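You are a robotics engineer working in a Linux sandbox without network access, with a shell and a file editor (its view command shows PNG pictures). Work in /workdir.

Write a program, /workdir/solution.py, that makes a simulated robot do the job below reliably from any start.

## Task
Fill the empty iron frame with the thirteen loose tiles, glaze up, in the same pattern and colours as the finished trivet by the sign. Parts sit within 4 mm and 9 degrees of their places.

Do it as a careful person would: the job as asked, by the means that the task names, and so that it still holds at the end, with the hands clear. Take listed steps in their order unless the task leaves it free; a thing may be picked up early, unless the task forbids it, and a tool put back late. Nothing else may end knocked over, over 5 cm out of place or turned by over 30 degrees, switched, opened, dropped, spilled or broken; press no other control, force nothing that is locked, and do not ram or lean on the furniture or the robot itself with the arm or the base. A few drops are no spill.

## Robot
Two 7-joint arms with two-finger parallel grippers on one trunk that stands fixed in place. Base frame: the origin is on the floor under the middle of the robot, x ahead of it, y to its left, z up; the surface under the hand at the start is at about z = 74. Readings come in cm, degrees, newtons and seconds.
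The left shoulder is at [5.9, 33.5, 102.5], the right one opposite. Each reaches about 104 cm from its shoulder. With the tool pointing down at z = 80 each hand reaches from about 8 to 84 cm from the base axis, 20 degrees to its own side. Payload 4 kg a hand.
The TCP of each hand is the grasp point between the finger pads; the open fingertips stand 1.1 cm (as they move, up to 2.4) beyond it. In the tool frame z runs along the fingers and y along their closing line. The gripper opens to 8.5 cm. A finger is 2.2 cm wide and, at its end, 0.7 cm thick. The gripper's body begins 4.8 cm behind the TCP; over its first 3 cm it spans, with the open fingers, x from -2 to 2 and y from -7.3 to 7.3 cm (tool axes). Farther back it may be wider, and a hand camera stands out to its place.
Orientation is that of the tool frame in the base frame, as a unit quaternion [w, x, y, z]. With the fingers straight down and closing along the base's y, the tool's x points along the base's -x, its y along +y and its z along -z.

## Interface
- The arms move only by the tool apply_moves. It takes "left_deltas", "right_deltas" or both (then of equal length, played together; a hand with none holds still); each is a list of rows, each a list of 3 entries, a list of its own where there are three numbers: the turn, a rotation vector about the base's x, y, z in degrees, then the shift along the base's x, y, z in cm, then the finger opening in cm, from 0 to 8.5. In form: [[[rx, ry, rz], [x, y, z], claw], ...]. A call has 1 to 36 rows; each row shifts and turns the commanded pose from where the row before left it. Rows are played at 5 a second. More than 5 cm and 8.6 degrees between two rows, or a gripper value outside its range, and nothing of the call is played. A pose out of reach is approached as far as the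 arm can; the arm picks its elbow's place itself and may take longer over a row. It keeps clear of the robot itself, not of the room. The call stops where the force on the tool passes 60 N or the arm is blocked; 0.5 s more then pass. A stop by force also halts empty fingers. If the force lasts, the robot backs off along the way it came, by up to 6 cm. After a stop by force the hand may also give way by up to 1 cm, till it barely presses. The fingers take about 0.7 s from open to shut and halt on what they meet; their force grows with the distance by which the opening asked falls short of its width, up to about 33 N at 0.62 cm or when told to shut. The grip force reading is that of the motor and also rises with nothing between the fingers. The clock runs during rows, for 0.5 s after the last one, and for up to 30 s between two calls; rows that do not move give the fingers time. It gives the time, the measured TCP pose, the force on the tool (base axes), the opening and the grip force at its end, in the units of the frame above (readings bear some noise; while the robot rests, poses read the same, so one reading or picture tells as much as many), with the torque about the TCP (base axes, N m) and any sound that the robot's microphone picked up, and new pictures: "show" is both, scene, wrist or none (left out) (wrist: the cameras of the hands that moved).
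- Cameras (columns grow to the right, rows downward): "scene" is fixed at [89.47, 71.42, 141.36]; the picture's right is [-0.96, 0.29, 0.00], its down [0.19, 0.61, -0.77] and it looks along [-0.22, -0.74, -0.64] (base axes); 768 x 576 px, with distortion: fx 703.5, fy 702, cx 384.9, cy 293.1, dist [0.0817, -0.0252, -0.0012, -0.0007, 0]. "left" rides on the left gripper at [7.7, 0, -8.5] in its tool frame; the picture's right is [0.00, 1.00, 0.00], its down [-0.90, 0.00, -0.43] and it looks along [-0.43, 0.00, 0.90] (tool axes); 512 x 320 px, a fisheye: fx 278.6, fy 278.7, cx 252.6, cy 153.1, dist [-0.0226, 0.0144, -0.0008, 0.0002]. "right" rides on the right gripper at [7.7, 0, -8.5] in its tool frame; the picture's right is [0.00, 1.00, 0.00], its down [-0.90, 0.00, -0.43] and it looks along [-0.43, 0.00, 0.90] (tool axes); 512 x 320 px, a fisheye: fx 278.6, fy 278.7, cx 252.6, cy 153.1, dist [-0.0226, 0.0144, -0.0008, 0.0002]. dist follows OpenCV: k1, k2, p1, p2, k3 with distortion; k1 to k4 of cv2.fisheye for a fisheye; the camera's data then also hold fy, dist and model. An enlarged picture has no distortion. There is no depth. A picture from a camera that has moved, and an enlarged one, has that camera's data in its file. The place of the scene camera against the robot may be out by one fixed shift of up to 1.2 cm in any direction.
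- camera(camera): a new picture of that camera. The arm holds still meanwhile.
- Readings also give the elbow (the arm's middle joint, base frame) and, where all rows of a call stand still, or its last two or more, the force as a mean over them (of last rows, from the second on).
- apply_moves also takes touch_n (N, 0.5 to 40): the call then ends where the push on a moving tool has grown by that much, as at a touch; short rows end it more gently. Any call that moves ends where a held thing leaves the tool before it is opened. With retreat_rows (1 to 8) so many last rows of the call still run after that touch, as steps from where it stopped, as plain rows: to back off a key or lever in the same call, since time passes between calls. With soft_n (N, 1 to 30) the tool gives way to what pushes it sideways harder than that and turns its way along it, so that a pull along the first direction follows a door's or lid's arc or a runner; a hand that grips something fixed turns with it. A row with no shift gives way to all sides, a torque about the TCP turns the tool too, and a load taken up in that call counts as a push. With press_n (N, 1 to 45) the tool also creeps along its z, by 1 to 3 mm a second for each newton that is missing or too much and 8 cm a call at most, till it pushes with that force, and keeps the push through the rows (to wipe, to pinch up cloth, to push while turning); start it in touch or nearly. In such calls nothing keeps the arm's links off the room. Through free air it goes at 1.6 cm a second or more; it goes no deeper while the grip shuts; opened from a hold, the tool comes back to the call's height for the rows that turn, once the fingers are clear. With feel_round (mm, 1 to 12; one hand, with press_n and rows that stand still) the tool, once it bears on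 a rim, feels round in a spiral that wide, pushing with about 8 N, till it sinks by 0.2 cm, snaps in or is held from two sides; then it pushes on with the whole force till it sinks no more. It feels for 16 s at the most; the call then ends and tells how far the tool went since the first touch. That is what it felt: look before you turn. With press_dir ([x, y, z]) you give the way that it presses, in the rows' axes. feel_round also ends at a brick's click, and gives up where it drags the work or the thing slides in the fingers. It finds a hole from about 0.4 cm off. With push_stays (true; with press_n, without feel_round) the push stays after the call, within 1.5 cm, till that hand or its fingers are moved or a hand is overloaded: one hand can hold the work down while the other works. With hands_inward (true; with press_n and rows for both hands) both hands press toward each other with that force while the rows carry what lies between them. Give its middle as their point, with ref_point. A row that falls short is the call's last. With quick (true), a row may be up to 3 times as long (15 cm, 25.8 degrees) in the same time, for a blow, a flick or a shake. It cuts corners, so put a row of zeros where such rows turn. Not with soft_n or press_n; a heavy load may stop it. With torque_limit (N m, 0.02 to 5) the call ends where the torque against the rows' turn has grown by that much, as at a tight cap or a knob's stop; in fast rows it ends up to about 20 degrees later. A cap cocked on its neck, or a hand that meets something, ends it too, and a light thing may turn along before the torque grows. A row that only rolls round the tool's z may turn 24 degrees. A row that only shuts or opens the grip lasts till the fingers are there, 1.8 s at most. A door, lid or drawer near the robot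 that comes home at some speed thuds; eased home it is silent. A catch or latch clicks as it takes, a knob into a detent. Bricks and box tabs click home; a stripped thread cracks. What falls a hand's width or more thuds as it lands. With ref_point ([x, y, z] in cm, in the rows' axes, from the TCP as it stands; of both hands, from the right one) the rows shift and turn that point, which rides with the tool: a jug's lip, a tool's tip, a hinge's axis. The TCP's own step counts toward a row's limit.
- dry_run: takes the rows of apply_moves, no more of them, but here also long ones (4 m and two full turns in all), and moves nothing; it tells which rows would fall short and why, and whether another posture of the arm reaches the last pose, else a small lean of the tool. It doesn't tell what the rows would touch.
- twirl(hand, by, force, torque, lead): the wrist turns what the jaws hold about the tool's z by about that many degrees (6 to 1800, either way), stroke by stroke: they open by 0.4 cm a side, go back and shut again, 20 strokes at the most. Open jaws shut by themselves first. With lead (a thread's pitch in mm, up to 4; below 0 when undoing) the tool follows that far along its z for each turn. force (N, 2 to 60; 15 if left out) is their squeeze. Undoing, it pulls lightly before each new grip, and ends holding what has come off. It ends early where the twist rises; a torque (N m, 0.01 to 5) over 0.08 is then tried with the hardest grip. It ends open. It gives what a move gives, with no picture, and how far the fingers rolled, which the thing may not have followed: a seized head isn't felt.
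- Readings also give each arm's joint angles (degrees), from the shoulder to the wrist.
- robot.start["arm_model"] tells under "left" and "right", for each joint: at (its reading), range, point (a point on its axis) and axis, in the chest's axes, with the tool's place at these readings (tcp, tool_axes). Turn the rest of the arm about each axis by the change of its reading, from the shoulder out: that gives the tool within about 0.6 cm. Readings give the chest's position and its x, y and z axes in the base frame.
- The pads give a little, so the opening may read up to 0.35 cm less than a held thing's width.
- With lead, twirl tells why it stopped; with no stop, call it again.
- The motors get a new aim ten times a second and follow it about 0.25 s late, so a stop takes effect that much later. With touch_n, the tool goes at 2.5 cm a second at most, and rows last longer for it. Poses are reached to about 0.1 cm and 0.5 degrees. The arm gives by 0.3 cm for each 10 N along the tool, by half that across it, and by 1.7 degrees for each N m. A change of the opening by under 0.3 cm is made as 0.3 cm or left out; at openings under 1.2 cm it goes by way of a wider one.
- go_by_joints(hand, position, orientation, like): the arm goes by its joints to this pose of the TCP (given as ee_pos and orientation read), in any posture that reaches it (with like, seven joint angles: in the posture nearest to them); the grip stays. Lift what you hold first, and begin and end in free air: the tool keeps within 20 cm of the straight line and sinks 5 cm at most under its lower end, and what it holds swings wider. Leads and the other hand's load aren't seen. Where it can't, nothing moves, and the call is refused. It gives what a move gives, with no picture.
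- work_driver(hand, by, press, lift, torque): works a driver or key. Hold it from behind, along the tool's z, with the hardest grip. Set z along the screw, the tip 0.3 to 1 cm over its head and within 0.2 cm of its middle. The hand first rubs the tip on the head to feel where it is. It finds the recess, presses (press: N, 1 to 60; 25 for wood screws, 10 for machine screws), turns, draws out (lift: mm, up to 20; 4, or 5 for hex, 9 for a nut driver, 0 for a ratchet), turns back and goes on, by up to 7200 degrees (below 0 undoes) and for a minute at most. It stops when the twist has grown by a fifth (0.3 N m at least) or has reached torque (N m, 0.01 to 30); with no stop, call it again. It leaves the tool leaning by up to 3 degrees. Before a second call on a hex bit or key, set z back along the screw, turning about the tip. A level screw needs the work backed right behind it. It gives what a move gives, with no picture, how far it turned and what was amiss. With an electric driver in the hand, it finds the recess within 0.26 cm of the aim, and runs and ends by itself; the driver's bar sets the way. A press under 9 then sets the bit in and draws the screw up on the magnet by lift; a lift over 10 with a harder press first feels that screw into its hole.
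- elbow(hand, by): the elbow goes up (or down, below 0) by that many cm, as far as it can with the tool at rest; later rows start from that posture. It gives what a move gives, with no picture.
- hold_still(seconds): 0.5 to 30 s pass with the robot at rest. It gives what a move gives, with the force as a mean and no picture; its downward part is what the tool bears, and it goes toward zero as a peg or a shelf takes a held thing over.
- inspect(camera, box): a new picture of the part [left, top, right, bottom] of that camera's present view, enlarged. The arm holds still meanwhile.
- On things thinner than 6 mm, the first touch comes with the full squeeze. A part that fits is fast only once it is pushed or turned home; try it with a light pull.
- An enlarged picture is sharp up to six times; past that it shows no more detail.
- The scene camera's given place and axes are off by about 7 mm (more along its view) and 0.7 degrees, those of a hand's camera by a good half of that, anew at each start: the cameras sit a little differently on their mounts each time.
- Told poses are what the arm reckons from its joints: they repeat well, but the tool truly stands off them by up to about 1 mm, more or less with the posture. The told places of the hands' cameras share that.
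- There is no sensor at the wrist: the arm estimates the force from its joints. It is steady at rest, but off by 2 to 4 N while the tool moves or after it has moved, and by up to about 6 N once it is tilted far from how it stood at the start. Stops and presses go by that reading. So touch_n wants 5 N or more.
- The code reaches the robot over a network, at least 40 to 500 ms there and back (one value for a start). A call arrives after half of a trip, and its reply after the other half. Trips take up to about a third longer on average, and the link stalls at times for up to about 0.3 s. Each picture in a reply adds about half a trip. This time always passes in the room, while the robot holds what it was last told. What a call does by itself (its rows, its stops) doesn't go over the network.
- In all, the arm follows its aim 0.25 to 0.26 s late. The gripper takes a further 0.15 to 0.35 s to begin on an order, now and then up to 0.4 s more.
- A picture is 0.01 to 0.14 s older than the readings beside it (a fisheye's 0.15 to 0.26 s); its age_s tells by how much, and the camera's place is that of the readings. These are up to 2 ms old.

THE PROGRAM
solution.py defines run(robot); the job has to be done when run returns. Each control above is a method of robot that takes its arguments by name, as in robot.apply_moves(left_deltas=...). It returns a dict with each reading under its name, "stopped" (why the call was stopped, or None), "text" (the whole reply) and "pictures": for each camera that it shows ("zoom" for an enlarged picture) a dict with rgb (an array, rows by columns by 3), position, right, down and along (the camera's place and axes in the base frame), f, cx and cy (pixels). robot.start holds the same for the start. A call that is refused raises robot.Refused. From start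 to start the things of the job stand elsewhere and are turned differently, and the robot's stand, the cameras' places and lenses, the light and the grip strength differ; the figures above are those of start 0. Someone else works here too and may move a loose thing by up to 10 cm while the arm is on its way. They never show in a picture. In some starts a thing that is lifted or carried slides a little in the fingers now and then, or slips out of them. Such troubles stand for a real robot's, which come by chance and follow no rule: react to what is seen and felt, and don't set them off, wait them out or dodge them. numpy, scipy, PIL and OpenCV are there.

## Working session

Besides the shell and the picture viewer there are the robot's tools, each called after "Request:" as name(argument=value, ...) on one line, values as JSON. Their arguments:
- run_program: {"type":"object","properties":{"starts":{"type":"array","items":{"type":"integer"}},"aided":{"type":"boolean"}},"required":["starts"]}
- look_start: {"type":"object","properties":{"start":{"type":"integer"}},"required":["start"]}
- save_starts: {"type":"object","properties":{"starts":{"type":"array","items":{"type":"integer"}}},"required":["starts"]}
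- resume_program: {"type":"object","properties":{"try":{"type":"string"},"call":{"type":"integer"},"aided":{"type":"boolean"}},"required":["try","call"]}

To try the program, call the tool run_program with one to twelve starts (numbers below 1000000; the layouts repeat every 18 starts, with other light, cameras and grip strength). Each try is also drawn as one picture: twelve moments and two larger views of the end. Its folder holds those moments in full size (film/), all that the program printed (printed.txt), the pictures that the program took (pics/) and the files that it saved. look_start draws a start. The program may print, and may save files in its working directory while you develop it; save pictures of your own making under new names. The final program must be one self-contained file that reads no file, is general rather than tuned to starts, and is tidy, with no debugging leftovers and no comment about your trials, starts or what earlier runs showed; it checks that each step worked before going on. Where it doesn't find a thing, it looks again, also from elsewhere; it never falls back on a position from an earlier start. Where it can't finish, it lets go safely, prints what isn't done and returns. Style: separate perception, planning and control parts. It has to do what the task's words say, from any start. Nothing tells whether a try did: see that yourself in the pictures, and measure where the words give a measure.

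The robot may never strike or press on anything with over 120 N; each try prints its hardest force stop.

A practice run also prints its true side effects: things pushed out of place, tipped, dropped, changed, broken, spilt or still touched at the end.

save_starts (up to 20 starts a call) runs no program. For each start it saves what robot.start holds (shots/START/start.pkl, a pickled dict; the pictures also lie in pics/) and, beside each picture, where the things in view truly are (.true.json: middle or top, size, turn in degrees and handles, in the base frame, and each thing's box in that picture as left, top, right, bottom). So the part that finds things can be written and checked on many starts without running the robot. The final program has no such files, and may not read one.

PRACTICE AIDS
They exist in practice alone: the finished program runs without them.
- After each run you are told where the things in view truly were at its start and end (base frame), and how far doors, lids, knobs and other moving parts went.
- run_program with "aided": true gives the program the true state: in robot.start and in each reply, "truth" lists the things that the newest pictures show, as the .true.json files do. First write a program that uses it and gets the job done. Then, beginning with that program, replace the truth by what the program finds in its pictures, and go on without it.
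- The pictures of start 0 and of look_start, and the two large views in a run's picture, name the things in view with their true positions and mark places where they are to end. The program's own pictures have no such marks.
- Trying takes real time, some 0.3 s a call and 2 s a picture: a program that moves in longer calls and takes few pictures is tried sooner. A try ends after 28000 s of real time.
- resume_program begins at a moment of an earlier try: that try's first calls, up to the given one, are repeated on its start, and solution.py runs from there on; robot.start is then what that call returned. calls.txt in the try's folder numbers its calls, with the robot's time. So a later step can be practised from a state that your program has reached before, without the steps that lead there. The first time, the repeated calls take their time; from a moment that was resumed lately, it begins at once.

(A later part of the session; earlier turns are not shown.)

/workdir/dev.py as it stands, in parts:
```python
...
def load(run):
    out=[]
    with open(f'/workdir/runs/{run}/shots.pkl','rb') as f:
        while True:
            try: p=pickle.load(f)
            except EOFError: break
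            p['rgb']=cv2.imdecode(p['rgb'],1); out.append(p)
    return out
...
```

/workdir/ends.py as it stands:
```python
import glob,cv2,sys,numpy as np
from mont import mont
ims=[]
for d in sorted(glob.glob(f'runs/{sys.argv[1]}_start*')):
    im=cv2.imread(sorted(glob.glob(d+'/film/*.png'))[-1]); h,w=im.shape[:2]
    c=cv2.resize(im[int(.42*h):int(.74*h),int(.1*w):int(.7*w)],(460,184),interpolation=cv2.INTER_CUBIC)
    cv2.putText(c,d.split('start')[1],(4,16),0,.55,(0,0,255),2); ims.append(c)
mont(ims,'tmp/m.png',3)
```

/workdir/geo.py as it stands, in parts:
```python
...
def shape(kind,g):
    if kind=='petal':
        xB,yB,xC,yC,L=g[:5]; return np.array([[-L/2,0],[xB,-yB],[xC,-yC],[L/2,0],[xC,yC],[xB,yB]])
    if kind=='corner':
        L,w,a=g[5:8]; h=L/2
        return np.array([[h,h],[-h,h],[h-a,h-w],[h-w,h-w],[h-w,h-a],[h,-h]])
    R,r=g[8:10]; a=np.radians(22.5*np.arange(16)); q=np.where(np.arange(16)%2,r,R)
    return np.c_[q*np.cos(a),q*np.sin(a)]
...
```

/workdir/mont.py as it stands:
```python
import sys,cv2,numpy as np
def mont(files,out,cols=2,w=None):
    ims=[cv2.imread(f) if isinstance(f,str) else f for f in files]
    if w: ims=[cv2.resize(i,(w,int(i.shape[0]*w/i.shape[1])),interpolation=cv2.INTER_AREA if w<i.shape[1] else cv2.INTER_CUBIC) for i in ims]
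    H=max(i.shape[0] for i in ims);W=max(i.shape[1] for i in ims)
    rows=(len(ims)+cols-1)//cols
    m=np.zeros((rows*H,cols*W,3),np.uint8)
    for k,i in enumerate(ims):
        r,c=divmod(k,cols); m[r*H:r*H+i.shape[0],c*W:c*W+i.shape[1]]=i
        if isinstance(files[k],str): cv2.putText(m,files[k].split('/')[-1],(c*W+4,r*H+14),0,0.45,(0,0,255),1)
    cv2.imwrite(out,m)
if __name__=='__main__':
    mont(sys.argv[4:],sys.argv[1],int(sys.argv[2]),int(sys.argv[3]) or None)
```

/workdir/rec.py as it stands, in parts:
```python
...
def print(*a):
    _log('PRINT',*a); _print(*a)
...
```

Request:
run_program(starts=[3000,3001,3002,3003,3004,3005,3006,3007,3008,3009,3010,3011])

```text
start 3000: the program ran to its end; ended at 517 s after 279 calls; force stops 0; side effects: none; picture: runs/024_start3000/film.png
truly, at the start (base frame, cm): empty iron frame middle [64.7, 5.2, 75.1], turned -88.0 degrees; star tile middle [83.1, -2.5, 74.8], turned 39.0 degrees; green petal tile middle [51.3, 11.9, 74.8], turned 14.0 degrees; green petal tile middle [68.4, -20.9, 74.8], turned 44.0 degrees; green petal tile middle [77.3, 26.7, 74.8], turned 147.0 degrees; green petal tile middle [51.9, -7.1, 74.8], turned 81.0 degrees; blue petal tile middle [63.2, -9.0, 74.8], turned 87.0 degrees; blue petal tile middle [60.9, 25.6, 74.8], turned -68.0 degrees; blue petal tile middle [52.0, -15.8, 74.8], turned 76.0 degrees; blue petal tile middle [63.8, 18.2, 74.8], turned 71.0 degrees; corner tile middle [54.6, 37.6, 74.8], turned 76.0 degrees; corner tile middle [65.5, -30.7, 74.8], turned -164.0 degrees; corner tile middle [80.8, 16.1, 74.8], turned 51.0 degrees; corner tile middle [78.7, -22.8, 74.8], turned 103.0 degrees
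truly, at the end (base frame, cm): empty iron frame middle [64.7, 5.2, 75.1], turned -88.0 degrees; star tile middle [64.8, 5.2, 76.2], turned 47.0 degrees; green petal tile middle [69.3, 5.3, 76.2], turned 2.0 degrees; green petal tile middle [64.8, 0.7, 76.2], turned -91.0 degrees; green petal tile middle [64.5, 9.9, 76.2], turned 91.0 degrees; green petal tile middle [60.1, 4.9, 76.2], turned -180.0 degrees; blue petal tile middle [61.5, 1.7, 76.2], turned -133.0 degrees; blue petal tile middle [68.0, 2.0, 76.2], turned -43.0 degrees; blue petal tile middle [61.4, 8.4, 76.2], turned 139.0 degrees; blue petal tile middle [67.9, 8.6, 76.2], turned 48.0 degrees; corner tile middle [68.1, 8.9, 76.2], turned 2.0 degrees; corner tile middle [61.3, 1.5, 76.2], turned -178.0 degrees; corner tile middle [68.4, 1.8, 76.2], turned -87.0 degrees; corner tile middle [61.1, 8.7, 76.2], turned 91.0 degrees
Done: all thirteen tiles are in place.

start 3001: the program ran to its end; ended at 624 s after 330 calls; force stops 0; side effects: none; picture: runs/024_start3001/film.png
truly, at the start (base frame, cm): empty iron frame middle [65.3, 5.9, 75.1], turned -88.0 degrees; star tile middle [80.3, -10.0, 74.8], turned 54.0 degrees; green petal tile middle [57.4, 22.9, 74.8], turned 11.0 degrees; green petal tile middle [72.9, -21.6, 74.8], turned 34.0 degrees; green petal tile middle [75.6, 20.7, 74.8], turned 174.0 degrees; green petal tile middle [58.1, -6.9, 74.8], turned 132.0 degrees; blue petal tile middle [65.5, -10.5, 74.8], turned 89.0 degrees; blue petal tile middle [70.0, 27.6, 74.8], turned -26.0 degrees; blue petal tile middle [45.9, -12.7, 74.8], turned 87.0 degrees; blue petal tile middle [67.4, 18.7, 74.8], turned 86.0 degrees; corner tile middle [58.2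, 39.3, 74.8], turned 87.0 degrees; corner tile middle [62.2, -28.3, 74.8], turned 169.0 degrees; corner tile middle [81.6, 8.6, 74.8], turned 2.0 degrees; corner tile middle [82.5, -22.0, 74.8], turned 118.0 degrees
truly, at the end (base frame, cm): empty iron frame middle [59.5, 3.4, 75.1], turned -87.0 degrees; star tile middle [59.6, 3.4, 76.2], turned 48.0 degrees; green petal tile middle [64.2, 3.6, 76.2], turned 4.0 degrees; green petal tile middle [59.3, 8.0, 76.2], turned 93.0 degrees; green petal tile middle [55.0, 3.2, 76.2], turned -174.0 degrees; green petal tile middle [59.8, -1.2, 76.2], turned -86.0 degrees; blue petal tile middle [62.6, 6.8, 76.2], turned 48.0 degrees; blue petal tile middle [63.1, 0.3, 76.2], turned -42.0 degrees; blue petal tile middle [56.5, 0.0, 76.2], turned -130.0 degrees; blue petal tile middle [56.3, 6.4, 76.2], turned 138.0 degrees; corner tile middle [63.0, 7.1, 76.2], turned 2.0 degrees; corner tile middle [56.2, -0.3, 76.2], turned -177.0 degrees; corner tile middle [63.3, 0.1, 76.2], turned -87.0 degrees; corner tile middle [55.9, 6.9, 76.2], turned 93.0 degrees
Setback: the white corner does not lie well in its place.
Done: all thirteen tiles are in place.

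start 3002: the program ran to its end; ended at 524 s after 279 calls; force stops 0; side effects: none; picture: runs/024_start3002/film.png
truly, at the start (base frame, cm): empty iron frame middle [67.6, 3.6, 75.1], turned -87.0 degrees; star tile middle [79.5, -11.5, 74.8], turned 16.0 degrees; green petal tile middle [49.9, 6.1, 74.8], turned 21.0 degrees; green petal tile middle [70.7, -20.0, 74.8], turned 2.0 degrees; green petal tile middle [78.1, 23.6, 74.8], turned 167.0 degrees; green petal tile middle [53.9, -11.0, 74.8], turned 88.0 degrees; blue petal tile middle [66.1, -12.5, 74.8], turned 105.0 degrees; blue petal tile middle [57.1, 26.6, 74.8], turned -35.0 degrees; blue petal tile middle [55.8, -19.6, 74.8], turned 117.0 degrees; blue petal tile middle [65.3, 16.3, 74.8], turned 56.0 degrees; corner tile middle [61.5, 37.4, 74.8], turned 73.0 degrees; corner tile middle [66.7, -28.8, 74.8], turned -148.0 degrees; corner tile middle [81.3, 14.9, 74.8], turned 39.0 degrees; corner tile middle [88.9, -20.4, 74.8], turned 128.0 degrees
truly, at the end (base frame, cm): empty iron frame middle [67.6, 3.6, 75.1], turned -87.0 degrees; star tile middle [67.7, 3.6, 76.2], turned 47.0 degrees; green petal tile middle [72.2, 3.9, 76.2], turned 1.0 degrees; green petal tile middle [67.8, -1.0, 76.2], turned -90.0 degrees; green petal tile middle [63.1, 3.5, 76.2], turned -179.0 degrees; green petal tile middle [67.5, 8.1, 76.2], turned 92.0 degrees; blue petal tile middle [70.7, 7.0, 76.2], turned 47.0 degrees; blue petal tile middle [71.0, 0.5, 76.2], turned -42.0 degrees; blue petal tile middle [64.5, 0.2, 76.2], turned -133.0 degrees; blue petal tile middle [64.3, 6.7, 76.2], turned 137.0 degrees; corner tile middle [64.0, 7.0, 76.2], turned 92.0 degrees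; corner tile middle [64.2, -0.1, 76.2], turned -177.0 degrees; corner tile middle [71.1, 7.2, 76.2], turned 2.0 degrees; corner tile middle [71.3, 0.3, 76.2], turned -88.0 degrees
Done: all thirteen tiles are in place.

start 3003: the program ran to its end; ended at 509 s after 280 calls; force stops 0; side effects: none; picture: runs/024_start3003/film.png
truly, at the start (base frame, cm): empty iron frame middle [68.4, 4.7, 75.1], turned -89.0 degrees; star tile middle [80.8, 3.0, 74.8], turned 15.0 degrees; green petal tile middle [48.0, 11.7, 74.8], turned 41.0 degrees; green petal tile middle [69.0, -17.6, 74.8], turned 57.0 degrees; green petal tile middle [77.8, 26.1, 74.8], turned 172.0 degrees; green petal tile middle [56.5, 2.2, 74.8], turned 106.0 degrees; blue petal tile middle [56.2, -9.2, 74.8], turned 82.0 degrees; blue petal tile middle [69.7, 29.9, 74.8], turned -35.0 degrees; blue petal tile middle [63.3, -10.1, 74.8], turned 108.0 degrees; blue petal tile middle [61.4, 22.0, 74.8], turned 88.0 degrees; corner tile middle [57.9, 34.8, 74.8], turned 60.0 degrees; corner tile middle [68.5, -28.3, 74.8], turned -164.0 degrees; corner tile middle [77.5, 18.0, 74.8], turned -2.0 degrees; corner tile middle [89.0, -13.3, 74.8], turned 90.0 degrees
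truly, at the end (base frame, cm): empty iron frame middle [68.4, 4.7, 75.1], turned -89.0 degrees; star tile middle [68.5, 4.8, 76.2], turned 0.0 degrees; green petal tile middle [68.4, 0.2, 76.2], turned -91.0 degrees; green petal tile middle [73.1, 4.8, 76.2], turned -3.0 degrees; green petal tile middle [63.9, 4.6, 76.2], turned -179.0 degrees; green petal tile middle [68.5, 9.3, 76.2], turned 91.0 degrees; blue petal tile middle [65.2, 8.0, 76.2], turned 137.0 degrees; blue petal tile middle [71.7, 1.5, 76.2], turned -44.0 degrees; blue petal tile middle [65.3, 1.5, 76.2], turned -136.0 degrees; blue petal tile middle [71.7, 7.9, 76.2], turned 43.0 degrees; corner tile middle [64.8, 8.3, 76.2], turned 91.0 degrees; corner tile middle [64.8, 1.2, 76.2], turned -180.0 degrees; corner tile middle [72.0, 8.4, 76.2], turned 1.0 degrees; corner tile middle [72.0, 1.2, 76.2], turned -90.0 degrees
Done: all thirteen tiles are in place.

start 3004: the program ran to its end; ended at 631 s after 322 calls; force stops 0; side effects: none; picture: runs/024_start3004/film.png
truly, at the start (base frame, cm): empty iron frame middle [67.3, 3.8, 75.1], turned -86.0 degrees; star tile middle [76.8, -9.8, 74.8], turned 37.0 degrees; green petal tile middle [58.4, 18.6, 74.8], turned 16.0 degrees; green petal tile middle [75.4, -17.7, 74.8], turned 29.0 degrees; green petal tile middle [78.4, 25.6, 74.8], turned 147.0 degrees; green petal tile middle [50.1, 3.9, 74.8], turned 103.0 degrees; blue petal tile middle [64.3, -11.6, 74.8], turned 72.0 degrees; blue petal tile middle [60.6, 31.0, 74.8], turned -61.0 degrees; blue petal tile middle [56.0, -18.7, 74.8], turned 100.0 degrees; blue petal tile middle [67.2, 23.2, 74.8], turned 59.0 degrees; corner tile middle [78.0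, 37.9, 74.8], turned 71.0 degrees; corner tile middle [66.9, -28.8, 74.8], turned 169.0 degrees; corner tile middle [82.6, 10.9, 74.8], turned 50.0 degrees; corner tile middle [88.7, -20.8, 74.8], turned 141.0 degrees
truly, at the end (base frame, cm): empty iron frame middle [67.3, 3.8, 75.1], turned -86.0 degrees; star tile middle [67.4, 3.8, 76.2], turned 49.0 degrees; green petal tile middle [67.6, -0.8, 76.2], turned -87.0 degrees; green petal tile middle [72.0, 4.1, 76.2], turned 4.0 degrees; green petal tile middle [67.1, 8.4, 76.2], turned 93.0 degrees; green petal tile middle [62.7, 3.5, 76.2], turned -177.0 degrees; blue petal tile middle [70.3, 7.2, 76.2], turned 48.0 degrees; blue petal tile middle [70.7, 0.8, 76.2], turned -43.0 degrees; blue petal tile middle [64.4, 0.4, 76.2], turned -132.0 degrees; blue petal tile middle [64.0, 6.8, 76.2], turned 138.0 degrees; corner tile middle [70.7, 7.5, 76.2], turned 4.0 degrees; corner tile middle [64.0, 0.1, 76.2], turned -176.0 degrees; corner tile middle [63.6, 7.1, 76.2], turned 94.0 degrees; corner tile middle [71.2, 0.6, 76.2], turned -86.0 degrees
Setback: the white corner does not lie as it did.
Done: all thirteen tiles are in place.

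start 3005: the program ran to its end; ended at 546 s after 268 calls; force stops 0; side effects: none; picture: runs/024_start3005/film.png
truly, at the start (base frame, cm): empty iron frame middle [63.3, 5.6, 75.1], turned -89.0 degrees; star tile middle [76.3, -4.9, 74.8], turned 31.0 degrees; green petal tile middle [59.9, 19.4, 74.8], turned 19.0 degrees; green petal tile middle [74.8, -17.5, 74.8], turned 16.0 degrees; green petal tile middle [76.6, 30.1, 74.8], turned -175.0 degrees; green petal tile middle [51.1, -7.4, 74.8], turned 129.0 degrees; blue petal tile middle [60.7, -10.6, 74.8], turned 77.0 degrees; blue petal tile middle [77.7, 23.3, 74.8], turned -68.0 degrees; blue petal tile middle [53.3, -15.0, 74.8], turned 65.0 degrees; blue petal tile middle [69.8, 21.8, 74.8], turned 71.0 degrees; corner tile middle [55.9, 36.7, 74.8], turned 90.0 degrees; corner tile middle [69.7, -28.6, 74.8], turned -146.0 degrees; corner tile middle [77.9, 6.6, 74.8], turned -3.0 degrees; corner tile middle [83.8, -21.7, 74.8], turned 153.0 degrees
truly, at the end (base frame, cm): empty iron frame middle [63.3, 5.6, 75.1], turned -89.0 degrees; star tile middle [63.4, 5.6, 76.2], turned 46.0 degrees; green petal tile middle [63.4, 1.1, 76.2], turned -89.0 degrees; green petal tile middle [68.0, 5.7, 76.2], turned -1.0 degrees; green petal tile middle [58.8, 5.4, 76.2], turned -179.0 degrees; green petal tile middle [63.2, 10.2, 76.2], turned 90.0 degrees; blue petal tile middle [60.2, 2.3, 76.2], turned -133.0 degrees; blue petal tile middle [66.7, 2.5, 76.2], turned -45.0 degrees; blue petal tile middle [60.0, 8.8, 76.2], turned 136.0 degrees; blue petal tile middle [66.4, 8.8, 76.2], turned 49.0 degrees; corner tile middle [59.8, 9.0, 76.2], turned 91.0 degrees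; corner tile middle [59.9, 1.9, 76.2], turned -179.0 degrees; corner tile middle [66.9, 9.1, 76.2], turned 2.0 degrees; corner tile middle [67.0, 2.0, 76.2], turned -89.0 degrees
Done: all thirteen tiles are in place.

start 3006: the program ran to its end; ended at 499 s after 291 calls; force stops 0; side effects: none; picture: runs/024_start3006/film.png
truly, at the start (base frame, cm): empty iron frame middle [68.0, 5.0, 75.1], turned -90.0 degrees; star tile middle [79.1, -8.4, 74.8], turned 47.0 degrees; green petal tile middle [58.4, 21.1, 74.8], turned 13.0 degrees; green petal tile middle [70.1, -18.9, 74.8], turned 39.0 degrees; green petal tile middle [81.1, 24.0, 74.8], turned -173.0 degrees; green petal tile middle [50.4, -6.9, 74.8], turned 116.0 degrees; blue petal tile middle [67.4, -10.0, 74.8], turned 97.0 degrees; blue petal tile middle [69.4, 31.8, 74.8], turned -33.0 degrees; blue petal tile middle [59.1, -18.1, 74.8], turned 103.0 degrees; blue petal tile middle [66.9, 19.5, 74.8], turned 57.0 degrees; corner tile middle [58.9, 34.1, 74.8], turned 71.0 degrees; corner tile middle [65.3, -30.9, 74.8], turned -148.0 degrees; corner tile middle [84.7, 14.8, 74.8], turned 20.0 degrees; corner tile middle [79.9, -26.5, 74.8], turned 101.0 degrees
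truly, at the end (base frame, cm): empty iron frame middle [68.0, 5.0, 75.1], turned -90.0 degrees; star tile middle [68.0, 5.0, 76.2], turned 45.0 degrees; green petal tile middle [72.6, 4.8, 76.2], turned 1.0 degrees; green petal tile middle [68.0, 0.4, 76.2], turned -89.0 degrees; green petal tile middle [63.5, 5.0, 76.2], turned -179.0 degrees; green petal tile middle [68.0, 9.6, 76.2], turned 90.0 degrees; blue petal tile middle [64.7, 8.3, 76.2], turned 135.0 degrees; blue petal tile middle [71.2, 1.7, 76.2], turned -44.0 degrees; blue petal tile middle [64.7, 1.7, 76.2], turned -135.0 degrees; blue petal tile middle [71.1, 8.2, 76.2], turned 45.0 degrees; corner tile middle [64.5, 8.5, 76.2], turned 90.0 degrees; corner tile middle [71.6, 1.5, 76.2], turned -90.0 degrees; corner tile middle [71.5, 8.6, 76.2], turned 1.0 degrees; corner tile middle [64.5, 1.4, 76.2], turned 179.0 degrees
Setback: the left arm was stopped: stopped in row 5 (left hand): the held thing left the tool; the commanded pose is now the measured one.
Done: all thirteen tiles are in place.

start 3007: the program ran to its end; ended at 768 s after 395 calls; force stops 0; side effects: none; picture: runs/024_start3007/film.png
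truly, at the start (base frame, cm): empty iron frame middle [64.3, 5.0, 75.1], turned -77.0 degrees; star tile middle [87.0, -3.0, 74.8], turned 78.0 degrees; green petal tile middle [59.6, 22.1, 74.8], turned 24.0 degrees; green petal tile middle [69.6, -21.9, 74.8], turned -9.0 degrees; green petal tile middle [76.0, 30.3, 74.8], turned -148.0 degrees; green petal tile middle [61.9, -11.5, 74.8], turned 86.0 degrees; blue petal tile middle [68.6, -10.6, 74.8], turned 52.0 degrees; blue petal tile middle [67.0, 32.6, 74.8], turned -61.0 degrees; blue petal tile middle [53.2, -15.4, 74.8], turned 95.0 degrees; blue petal tile middle [69.1, 21.9, 74.8], turned 76.0 degrees; corner tile middle [57.1, 34.7, 74.8], turned 117.0 degrees; corner tile middle [56.5, -28.5, 74.8], turned 175.0 degrees; corner tile middle [79.1, 11.6, 74.8], turned 2.0 degrees; corner tile middle [83.6, -19.5, 74.8], turned 103.0 degrees
truly, at the end (base frame, cm): empty iron frame middle [64.3, 5.0, 75.1], turned -77.0 degrees; star tile middle [64.3, 5.1, 76.2], turned 102.0 degrees; green petal tile middle [65.2, 0.7, 76.2], turned -79.0 degrees; green petal tile middle [68.8, 6.1, 76.2], turned 12.0 degrees; green petal tile middle [63.2, 9.6, 76.2], turned 103.0 degrees; green petal tile middle [59.7, 4.0, 76.2], turned -169.0 degrees; blue petal tile middle [60.5, 7.5, 76.2], turned 146.0 degrees; blue petal tile middle [68.2, 2.6, 76.2], turned -32.0 degrees; blue petal tile middle [61.9, 1.3, 76.2], turned -123.0 degrees; blue petal tile middle [66.7, 9.0, 76.2], turned 57.0 degrees; corner tile middle [66.9, 9.3, 76.2], turned 13.0 degrees; corner tile middle [61.4, 0.9, 76.2], turned -167.0 degrees; corner tile middle [68.5, 2.4, 76.2], turned -77.0 degrees; corner tile middle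 [60.1, 7.8, 76.2], turned 102.0 degrees
Setback: the right arm was stopped: stopped in row 7 (right hand): the held thing left the tool; the commanded pose is now the measured one.
Setback: the left arm was stopped: stopped in row 7 (left hand): the held thing left the tool; the commanded pose is now the measured one.
Done: all thirteen tiles are in place.

start 3008: the program ran to its end; ended at 544 s after 312 calls; force stops 0; side effects: none; picture: runs/024_start3008/film.png
truly, at the start (base frame, cm): empty iron frame middle [67.1, 3.7, 75.1], turned -94.0 degrees; star tile middle [77.3, -11.1, 74.8], turned 48.0 degrees; green petal tile middle [53.1, 16.2, 74.8], turned 6.0 degrees; green petal tile middle [67.6, -18.1, 74.8], turned 43.0 degrees; green petal tile middle [78.5, 23.9, 74.8], turned 159.0 degrees; green petal tile middle [53.9, -8.6, 74.8], turned 132.0 degrees; blue petal tile middle [64.5, -9.9, 74.8], turned 69.0 degrees; blue petal tile middle [63.5, 29.3, 74.8], turned -44.0 degrees; blue petal tile middle [50.2, -17.1, 74.8], turned 122.0 degrees; blue petal tile middle [68.9, 21.0, 74.8], turned 23.0 degrees; corner tile middle [62.1, 38.8, 74.8], turned 76.0 degrees; corner tile middle [69.6, -31.6, 74.8], turned -154.0 degrees; corner tile middle [80.1, 15.3, 74.8], turned 12.0 degrees; corner tile middle [77.4, -20.5, 74.8], turned 97.0 degrees
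truly, at the end (base frame, cm): empty iron frame middle [67.1, 3.7, 75.1], turned -94.0 degrees; star tile middle [67.1, 3.7, 76.2], turned 41.0 degrees; green petal tile middle [71.5, 3.5, 76.2], turned -3.0 degrees; green petal tile middle [66.9, -0.9, 76.2], turned -93.0 degrees; green petal tile middle [67.3, 8.3, 76.2], turned 86.0 degrees; green petal tile middle [62.6, 4.0, 76.2], turned 177.0 degrees; blue petal tile middle [64.1, 7.2, 76.2], turned 131.0 degrees; blue petal tile middle [70.2, 0.3, 76.2], turned -48.0 degrees; blue petal tile middle [63.7, 0.7, 76.2], turned -140.0 degrees; blue petal tile middle [70.5, 6.7, 76.2], turned 42.0 degrees; corner tile middle [63.8, 7.5, 76.2], turned 86.0 degrees; corner tile middle [70.5, 0.0, 76.2], turned -94.0 degrees; corner tile middle [70.8, 7.0, 76.2], turned -4.0 degrees; corner tile middle [63.3, 0.4, 76.2], turned 176.0 degrees
Setback: the yellow star does not lie as it did.
Setback: the green petal does not sit well in the fingers.
Done: all thirteen tiles are in place.

start 3009: the program ran to its end; ended at 606 s after 291 calls; force stops 0; side effects: none; picture: runs/024_start3009/film.png
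truly, at the start (base frame, cm): empty iron frame middle [65.2, 3.6, 75.1], turned -92.0 degrees; star tile middle [81.6, 2.6, 74.8], turned 18.0 degrees; green petal tile middle [58.2, 23.1, 74.8], turned 7.0 degrees; green petal tile middle [67.8, -19.3, 74.8], turned 15.0 degrees; green petal tile middle [76.9, 25.7, 74.8], turned 172.0 degrees; green petal tile middle [50.3, -1.0, 74.8], turned 89.0 degrees; blue petal tile middle [67.4, -11.3, 74.8], turned 90.0 degrees; blue petal tile middle [71.1, 33.2, 74.8], turned -63.0 degrees; blue petal tile middle [51.9, -15.0, 74.8], turned 75.0 degrees; blue petal tile middle [66.6, 16.9, 74.8], turned 54.0 degrees; corner tile middle [57.6, 33.2, 74.8], turned 60.0 degrees; corner tile middle [57.2, -27.4, 74.8], turned -178.0 degrees; corner tile middle [85.0, 15.4, 74.8], turned 49.0 degrees; corner tile middle [77.8, -18.6, 74.8], turned 87.0 degrees
truly, at the end (base frame, cm): empty iron frame middle [65.2, 3.6, 75.1], turned -92.0 degrees; star tile middle [65.2, 3.6, 76.2], turned -3.0 degrees; green petal tile middle [69.8, 3.6, 76.2], turned -2.0 degrees; green petal tile middle [65.0, -0.8, 76.2], turned -92.0 degrees; green petal tile middle [60.7, 3.8, 76.2], turned 176.0 degrees; green petal tile middle [65.6, 8.2, 76.2], turned 88.0 degrees; blue petal tile middle [61.8, 0.6, 76.2], turned -141.0 degrees; blue petal tile middle [68.3, 0.4, 76.2], turned -47.0 degrees; blue petal tile middle [62.2, 6.9, 76.2], turned 131.0 degrees; blue petal tile middle [68.6, 6.7, 76.2], turned 44.0 degrees; corner tile middle [68.9, 7.0, 76.2], turned -3.0 degrees; corner tile middle [61.4, 0.3, 76.2], turned 178.0 degrees; corner tile middle [68.5, 0.0, 76.2], turned -93.0 degrees; corner tile middle [61.8,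 7.3, 76.2], turned 87.0 degrees
Done: all thirteen tiles are in place.

start 3010: the program ran to its end; ended at 1572 s after 880 calls; force stops 0; side effects: none; picture: runs/024_start3010/film.png
truly, at the start (base frame, cm): empty iron frame middle [64.0, 5.3, 75.1], turned -92.0 degrees; star tile middle [79.9, -13.4, 74.8], turned 44.0 degrees; green petal tile middle [53.8, 19.6, 74.8], turned 50.0 degrees; green petal tile middle [66.1, -16.4, 74.8], turned -13.0 degrees; green petal tile middle [77.5, 29.1, 74.8], turned -171.0 degrees; green petal tile middle [53.6, -9.5, 74.8], turned 141.0 degrees; blue petal tile middle [72.5, -7.9, 74.8], turned 99.0 degrees; blue petal tile middle [64.9, 27.8, 74.8], turned -22.0 degrees; blue petal tile middle [51.1, -16.8, 74.8], turned 93.0 degrees; blue petal tile middle [64.1, 20.2, 74.8], turned 79.0 degrees; corner tile middle [59.6, 39.6, 74.8], turned 56.0 degrees; corner tile middle [61.0, -28.0, 74.8], turned -146.0 degrees; corner tile middle [81.1, 17.7, 74.8], turned 23.0 degrees; corner tile middle [90.4, -14.9, 74.8], turned 150.0 degrees
truly, at the end (base frame, cm): empty iron frame middle [64.0, 5.3, 75.1], turned -92.0 degrees; star tile middle [64.0, 5.2, 76.2], turned 41.0 degrees; green petal tile middle [68.6, 4.9, 76.2], turned -3.0 degrees; green petal tile middle [64.3, 9.8, 76.2], turned 89.0 degrees; green petal tile middle [59.4, 5.7, 76.2], turned 177.0 degrees; green petal tile middle [63.8, 0.6, 76.2], turned -90.0 degrees; blue petal tile middle [67.4, 8.3, 76.2], turned 44.0 degrees; blue petal tile middle [67.3, 1.8, 76.2], turned -46.0 degrees; blue petal tile middle [60.4, 2.1, 76.2], turned -137.0 degrees; blue petal tile middle [60.8, 8.8, 76.2], turned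 136.0 degrees; corner tile middle [60.5, 9.1, 76.2], turned 88.0 degrees; corner tile middle [60.2, 1.9, 76.2], turned 178.0 degrees; corner tile middle [67.7, 8.7, 76.2], turned -2.0 degrees; corner tile middle [67.5, 1.6, 76.2], turned -91.0 degrees
Setback: the left arm was stopped: stopped in row 9 (left hand): the held thing left the tool; the commanded pose is now the measured one.
Setback: the green petal did not go down into its place.
Setback: a tile has left its place in the frame.
Setback: the green petal did not go down into its place.
Setback: a tile has left its place in the frame.
Setback: the green petal did not go down into its place.
Setback: the green petal did not go down into its place.
Done: all thirteen tiles are in place.

start 3011: the program ran to its end; ended at 712 s after 342 calls; force stops 0; side effects: none; picture: runs/024_start3011/film.png
truly, at the start (base frame, cm): empty iron frame middle [68.8, 4.6, 75.1], turned -92.0 degrees; star tile middle [81.8, -11.0, 74.8], turned 45.0 degrees; green petal tile middle [58.7, 19.9, 74.8], turned 33.0 degrees; green petal tile middle [74.0, -16.6, 74.8], turned -1.0 degrees; green petal tile middle [78.5, 31.7, 74.8], turned -177.0 degrees; green petal tile middle [55.9, -10.3, 74.8], turned 79.0 degrees; blue petal tile middle [64.3, -8.6, 74.8], turned 54.0 degrees; blue petal tile middle [64.3, 28.1, 74.8], turned -23.0 degrees; blue petal tile middle [63.8, -18.3, 74.8], turned 86.0 degrees; blue petal tile middle [66.7, 16.8, 74.8], turned 76.0 degrees; corner tile middle [55.3, 33.4, 74.8], turned 70.0 degrees; corner tile middle [61.3, -25.9, 74.8], turned 180.0 degrees; corner tile middle [77.8, 19.9, 74.8], turned 42.0 degrees; corner tile middle [74.8, -26.7,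 74.8], turned 93.0 degrees
truly, at the end (base frame, cm): empty iron frame middle [68.8, 4.6, 75.1], turned -92.0 degrees; star tile middle [68.9, 4.6, 76.2], turned 43.0 degrees; green petal tile middle [68.7, 0.1, 76.2], turned -91.0 degrees; green petal tile middle [73.5, 4.5, 76.2], turned -2.0 degrees; green petal tile middle [64.4, 4.8, 76.2], turned 175.0 degrees; green petal tile middle [69.1, 9.2, 76.2], turned 88.0 degrees; blue petal tile middle [72.2, 7.7, 76.2], turned 43.0 degrees; blue petal tile middle [72.0, 1.3, 76.2], turned -50.0 degrees; blue petal tile middle [65.4, 1.5, 76.2], turned -137.0 degrees; blue petal tile middle [65.8, 7.9, 76.2], turned 132.0 degrees; corner tile middle [65.4, 8.3, 76.2], turned 88.0 degrees; corner tile middle [72.2, 0.9, 76.2], turned -93.0 degrees; corner tile middle [72.6, 8.0, 76.2], turned -2.0 degrees; corner tile middle [65.1, 1.2, 76.2], turned 177.0 degrees
Setback: the white corner does not lie as it did.
Setback: the white corner does not sit well in the fingers.
Setback: the left arm was stopped: stopped in row 6 (left hand): the held thing left the tool; the commanded pose is now the measured one.
Done: all thirteen tiles are in place.
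```

```bash
cd /workdir && cat chk.py | head -30; cat > tmp/end24.txt <<'EOF'
3000 64.7 5.2 -88; 64.8 5.2 47; 69.3 5.3 2; 64.8 0.7 -91; 64.5 9.9 91; 60.1 4.9 -180; 61.5 1.7 -133; 68.0 2.0 -43; 61.4 8.4 139; 67.9 8.6 48; 68.1 8.9 2; 61.3 1.5 -178; 68.4 1.8 -87; 61.1 8.7 91
3001 59.5 3.4 -87; 59.6 3.4 48; 64.2 3.6 4; 59.3 8.0 93; 55.0 3.2 -174; 59.8 -1.2 -86; 62.6 6.8 48; 63.1 0.3 -42; 56.5 0.0 -130; 56.3 6.4 138; 63.0 7.1 2; 56.2 -0.3 -177; 63.3 0.1 -87; 55.9 6.9 93
3002 67.6 3.6 -87; 67.7 3.6 47; 72.2 3.9 1; 67.8 -1.0 -90; 63.1 3.5 -179; 67.5 8.1 92; 70.7 7.0 47; 71.0 0.5 -42; 64.5 0.2 -133; 64.3 6.7 137; 64.0 7.0 92; 64.2 -0.1 -177; 71.1 7.2 2; 71.3 0.3 -88
3003 68.4 4.7 -89; 68.5 4.8 0; 68.4 0.2 -91; 73.1 4.8 -3; 63.9 4.6 -179; 68.5 9.3 91; 65.2 8.0 137; 71.7 1.5 -44; 65.3 1.5 -136; 71.7 7.9 43; 64.8 8.3 91; 64.8 1.2 -180; 72.0 8.4 1; 72.0 1.2 -90
3004 67.3 3.8 -86; 67.4 3.8 49; 67.6 -0.8 -87; 72.0 4.1 4; 67.1 8.4 93; 62.7 3.5 -177; 70.3 7.2 48; 70.7 0.8 -43; 64.4 0.4 -132; 64.0 6.8 138; 70.7 7.5 4; 64.0 0.1 -176; 63.6 7.1 94; 71.2 0.6 -86
3005 63.3 5.6 -89; 63.4 5.6 46; 63.4 1.1 -89; 68.0 5.7 -1; 58.8 5.4 -179; 63.2 10.2 90; 60.2 2.3 -133; 66.7 2.5 -45; 60.0 8.8 136; 66.4 8.8 49; 59.8 9.0 91; 59.9 1.9 -179; 66.9 9.1 2; 67.0 2.0 -89
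3006 68.0 5.0 -90; 68.0 5.0 45; 72.6 4.8 1; 68.0 0.4 -89; 63.5 5.0 -179; 68.0 9.6 90; 64.7 8.3 135; 71.2 1.7 -44; 64.7 1.7 -135; 71.1 8.2 45; 64.5 8.5 90; 71.6 1.5 -90; 71.5 8.6 1; 64.5 1.4 179
3007 64.3 5.0 -77; 64.3 5.1 102; 65.2 0.7 -79; 68.8 6.1 12; 63.2 9.6 103; 59.7 4.0 -169; 60.5 7.5 146; 68.2 2.6 -32; 61.9 1.3 -123; 66.7 9.0 57; 66.9 9.3 13; 61.4 0.9 -167; 68.5 2.4 -77; 60.1 7.8 102
3008 67.1 3.7 -94; 67.1 3.7 41; 71.5 3.5 -3; 66.9 -0.9 -93; 67.3 8.3 86; 62.6 4.0 177; 64.1 7.2 131; 70.2 0.3 -48; 63.7 0.7 -140; 70.5 6.7 42; 63.8 7.5 86; 70.5 0.0 -94; 70.8 7.0 -4; 63.3 0.4 176
3009 65.2 3.6 -92; 65.2 3.6 -3; 69.8 3.6 -2; 65.0 -0.8 -92; 60.7 3.8 176; 65.6 8.2 88; 61.8 0.6 -141; 68.3 0.4 -47; 62.2 6.9 131; 68.6 6.7 44; 68.9 7.0 -3; 61.4 0.3 178; 68.5 0.0 -93; 61.8 7.3 87
3010 64.0 5.3 -92; 64.0 5.2 41; 68.6 4.9 -3; 64.3 9.8 89; 59.4 5.7 177; 63.8 0.6 -90; 67.4 8.3 44; 67.3 1.8 -46; 60.4 2.1 -137; 60.8 8.8 136; 60.5 9.1 88; 60.2 1.9 178; 67.7 8.7 -2; 67.5 1.6 -91
3011 68.8 4.6 -92; 68.9 4.6 43; 68.7 0.1 -91; 73.5 4.5 -2; 64.4 4.8 175; 69.1 9.2 88; 72.2 7.7 43; 72.0 1.3 -50; 65.4 1.5 -137; 65.8 7.9 132; 65.4 8.3 88; 72.2 0.9 -93; 72.6 8.0 -2; 65.1 1.2 177
EOF
python3 chk.py tmp/end24.txt; python3 ends.py 024
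```

```text
import sys,numpy as np
# per line: start; frame x y yaw; star; 4 green; 4 blue; 4 corner
def wrap(a,p): return (a+p/2)%p-p/2
for line in open(sys.argv[1]):
    v=[float(x) for x in line.replace(';',' ').split()]
    if not v: continue
    st,v=int(v[0]),np.array(v[1:]).reshape(14,3); f=v[0]; d=[];a=[];used=set()
    for i,t in enumerate(v[1:]):
        if i==0: c=[(np.hypot(*(t[:2]-f[:2])),abs(wrap(t[2]-f[2],45)),'s')]
        else:
            r,off,yo=(4.58,0,0) if i<5 else (4.58,45,0) if i<9 else (5.03,45,-45)
            c=[]
            for k in range(4):
                b=f[2]+off+90*k; p=f[:2]+r*np.array([np.cos(np.radians(b)),np.sin(np.radians(b))])
                c.append((np.hypot(*(t[:2]-p)),abs(wrap(t[2]-b-yo,360)),(r,off,k)))
        e=min(c,key=lambda e:e[0]); d.append(e[0]); a.append(e[1]); used.add(e[2])
    print(st,'slots',len(used),'max %.1f mm (tile %d)  max %.0f deg (tile %d)'%(10*max(d),np.argmax(d),max(a),np.argmax(a)))
3000 slots 13 max 1.7 mm (tile 5)  max 3 deg (tile 2)
3001 slots 13 max 2.1 mm (tile 8)  max 3 deg (tile 3)
3002 slots 13 max 1.9 mm (tile 11)  max 3 deg (tile 2)
3003 slots 13 max 1.8 mm (tile 4)  max 4 deg (tile 2)
3004 slots 13 max 1.6 mm (tile 8)  max 2 deg (tile 6)
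3005 slots 13 max 1.6 mm (tile 11)  max 3 deg (tile 8)
3006 slots 13 max 2.0 mm (tile 1)  max 1 deg (tile 1)
3007 slots 13 max 2.9 mm (tile 10)  max 2 deg (tile 1)
3008 slots 13 max 2.1 mm (tile 1)  max 1 deg (tile 1)
3009 slots 13 max 2.4 mm (tile 4)  max 4 deg (tile 5)
3010 slots 13 max 2.6 mm (tile 7)  max 3 deg (tile 8)
3011 slots 13 max 1.8 mm (tile 3)  max 3 deg (tile 3)
```

View /workdir/tmp/m.png

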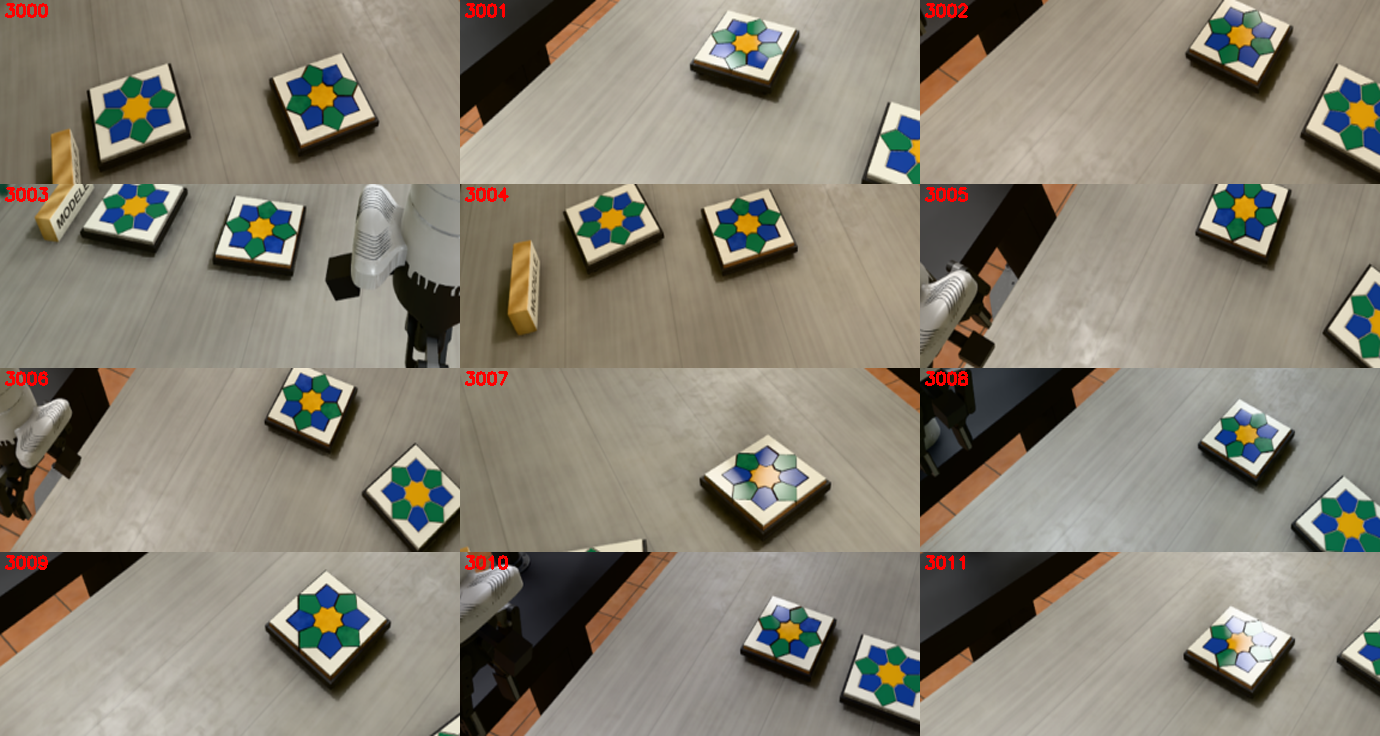

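```bash
cd /workdir && head -5 runs/024_start3010/calls.txt; ls runs/024_start3010/pics | wc -l; ls runs/024_start3010/pics | head -4; grep -n -i -E 'touch|stopped|left the' runs/024_start3010/calls.txt | head -5; cat runs/024_start3010/pics/$(ls runs/024_start3010/pics | grep json | sed -n 30p) | head -c 700
```

```text
1 7.0 s go_by_joints
2 12.8 s apply_moves
3 12.9 s inspect
4 17.7 s apply_moves
5 17.8 s inspect
578
000_left.json
000_left.png
000_right.json
000_right.png
{"position": [62.3, 6.02, 97.41], "right": [-0.4329, -0.9015, -0.0003], "down": [-0.9015, 0.4329, 0.0086], "along": [-0.0077, 0.0039, -1.0], "f": 373.0, "cx": 257.1, "cy": 277.9, "age_s": 0.227}
```

View /workdir/runs/024_start3001/film.png

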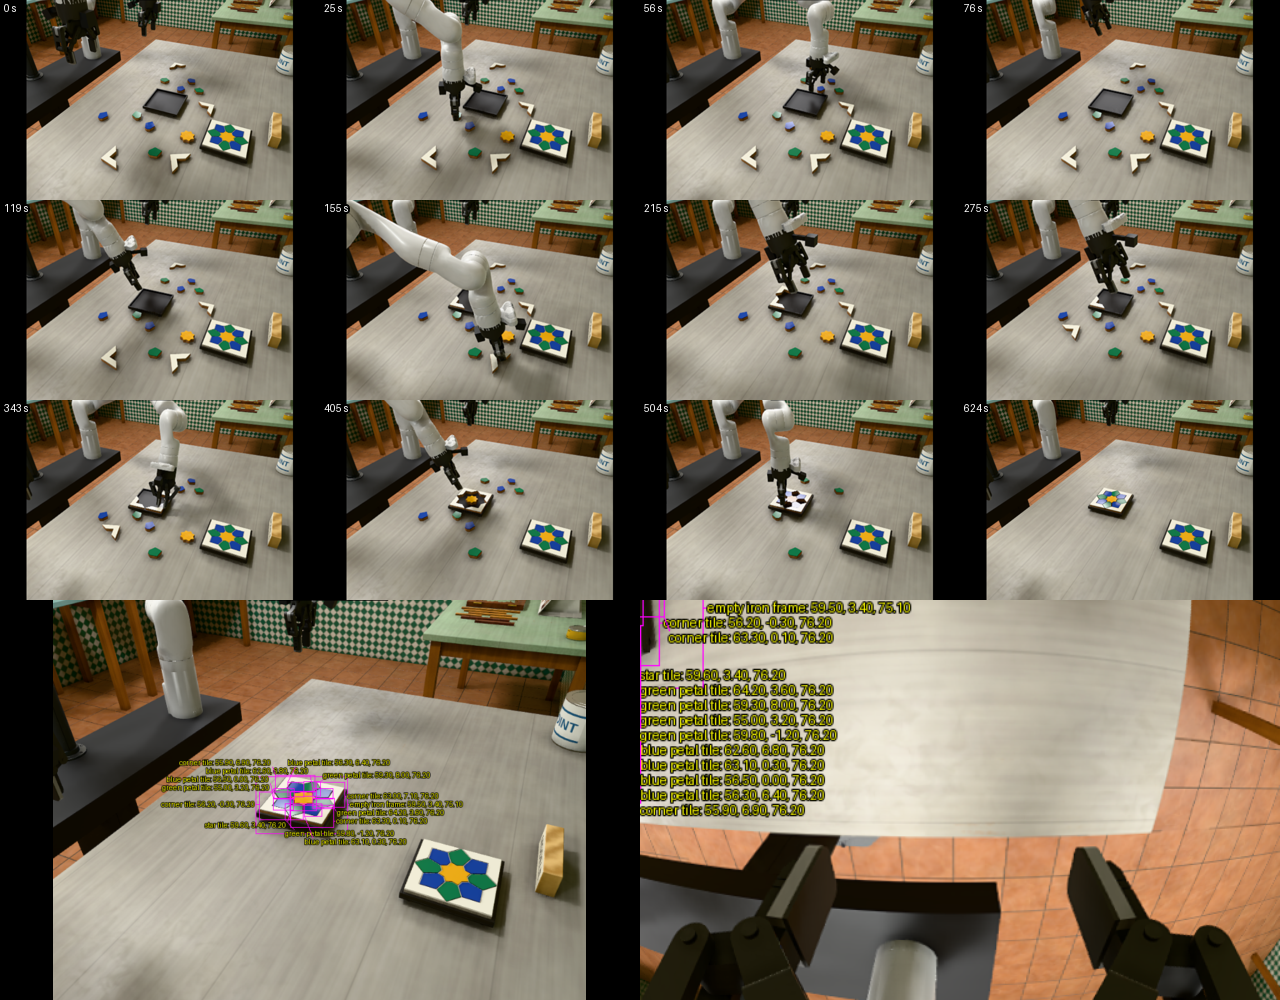

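```bash
cd /workdir && sed -n 18,44p runs/024_start3001/calls.txt | tr '\n' ';'; echo; ls runs/024_start3001/pics | grep png | sed -n 1,22p | tr '\n' ' '; python3 - <<'EOF'
import glob,json,cv2,numpy as np
F=sorted(glob.glob('/workdir/runs/024_start3001/pics/*zoom*.png'))[5:15]
ims=[]
for f in F:
    j=json.load(open(f[:-4]+'.json')); print(f[-22:],j['position'])
    im=cv2.imread(f); im=cv2.resize(im,(280,int(280*im.shape[0]/im.shape[1]))); c=np.zeros((280,280,3),np.uint8); c[:min(280,len(im))]=im[:280]
    cv2.putText(c,f.split('/')[-1][:3],(4,16),0,.6,(0,0,255),2); ims.append(c)
cv2.imwrite('/workdir/tmp/m.png',np.vstack([np.hstack(ims[:5]),np.hstack(ims[5:])]))
EOF
```

```text
18 48.0 s apply_moves;19 48.1 s inspect;20 51.9 s apply_moves;21 52.0 s inspect;22 55.9 s apply_moves;23 56.0 s inspect;24 59.8 s apply_moves;25 59.9 s inspect;26 63.7 s apply_moves;27 66.1 s apply_moves;28 67.3 s apply_moves;29 69.4 s apply_moves;30 69.5 s inspect;31 76.0 s apply_moves;32 76.1 s inspect;33 81.6 s apply_moves;34 81.7 s inspect;35 83.8 s apply_moves;36 83.9 s inspect;37 102.2 s apply_moves;38 102.3 s inspect;39 111.5 s apply_moves;40 113.7 s apply_moves;41 113.8 s inspect;42 119.5 s apply_moves;43 119.6 s inspect;44 122.7 s apply_moves;
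000_left.png 000_right.png 000_scene.png 005_zoom.png 008_zoom.png 010_zoom.png 013_zoom.png 015_zoom.png 023_zoom.png 026_zoom.png 028_zoom.png 031_zoom.png 033_zoom.png 040_zoom.png 043_zoom.png 046_zoom.png 048_zoom.png 051_zoom.png 055_zoom.png 058_zoom.png 060_zoom.png 067_zoom.png 3001/pics/023_zoom.png [52.04, 19.82, 110.93]
3001/pics/026_zoom.png [69.7, 22.97, 97.42]
3001/pics/028_zoom.png [69.31, 25.53, 88.89]
3001/pics/031_zoom.png [74.24, 13.12, 87.73]
3001/pics/033_zoom.png [65.24, 10.84, 89.18]
3001/pics/040_zoom.png [76.05, 19.81, 111.04]
3001/pics/043_zoom.png [51.93, 19.89, 111.11]
3001/pics/046_zoom.png [58.14, 4.62, 97.29]
3001/pics/048_zoom.png [52.86, 8.62, 94.05]
3001/pics/051_zoom.png [53.55, 3.89, 93.99]
```

View /workdir/tmp/m.png

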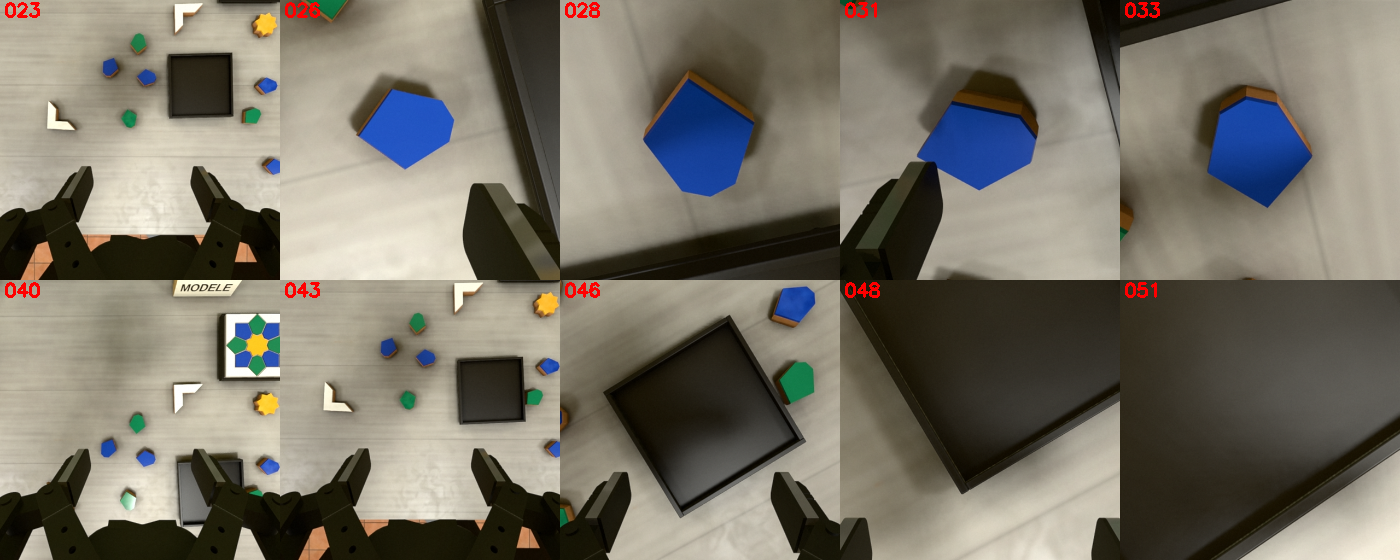

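```bash
cd /workdir && cat > t69.py <<'EOF'
import glob,json,cv2,numpy as np,sys
run=sys.argv[1]; lo,hi=int(sys.argv[2]),int(sys.argv[3])
F=sorted(glob.glob(f'/workdir/runs/{run}/pics/*zoom*.png'),key=lambda f:int(f.split('/')[-1].split('_')[0]))
ims=[]
for f in F:
    j=json.load(open(f[:-4]+'.json')); n=f.split('/')[-1].split('_')[0]
    if abs(j['position'][2]-97.3)<.5 and 340<j['f']<400 and lo<=int(n)<=hi:
        im=cv2.imread(f); h,w=im.shape[:2]; c=cv2.resize(im[h//2-215:h//2+195,w//2-205:w//2+205],(280,280),interpolation=cv2.INTER_AREA)
        cv2.putText(c,n,(4,16),0,.6,(0,0,255),2); ims.append(c)
print(len(ims)); ims=ims[:25]
while len(ims)%5: ims.append(np.zeros_like(ims[0]))
cv2.imwrite('/workdir/tmp/m.png',np.vstack([np.hstack(ims[k:k+5]) for k in range(0,len(ims),5)]))
EOF
python3 t69.py 024_start3010 330 5000
```

```text
19
```

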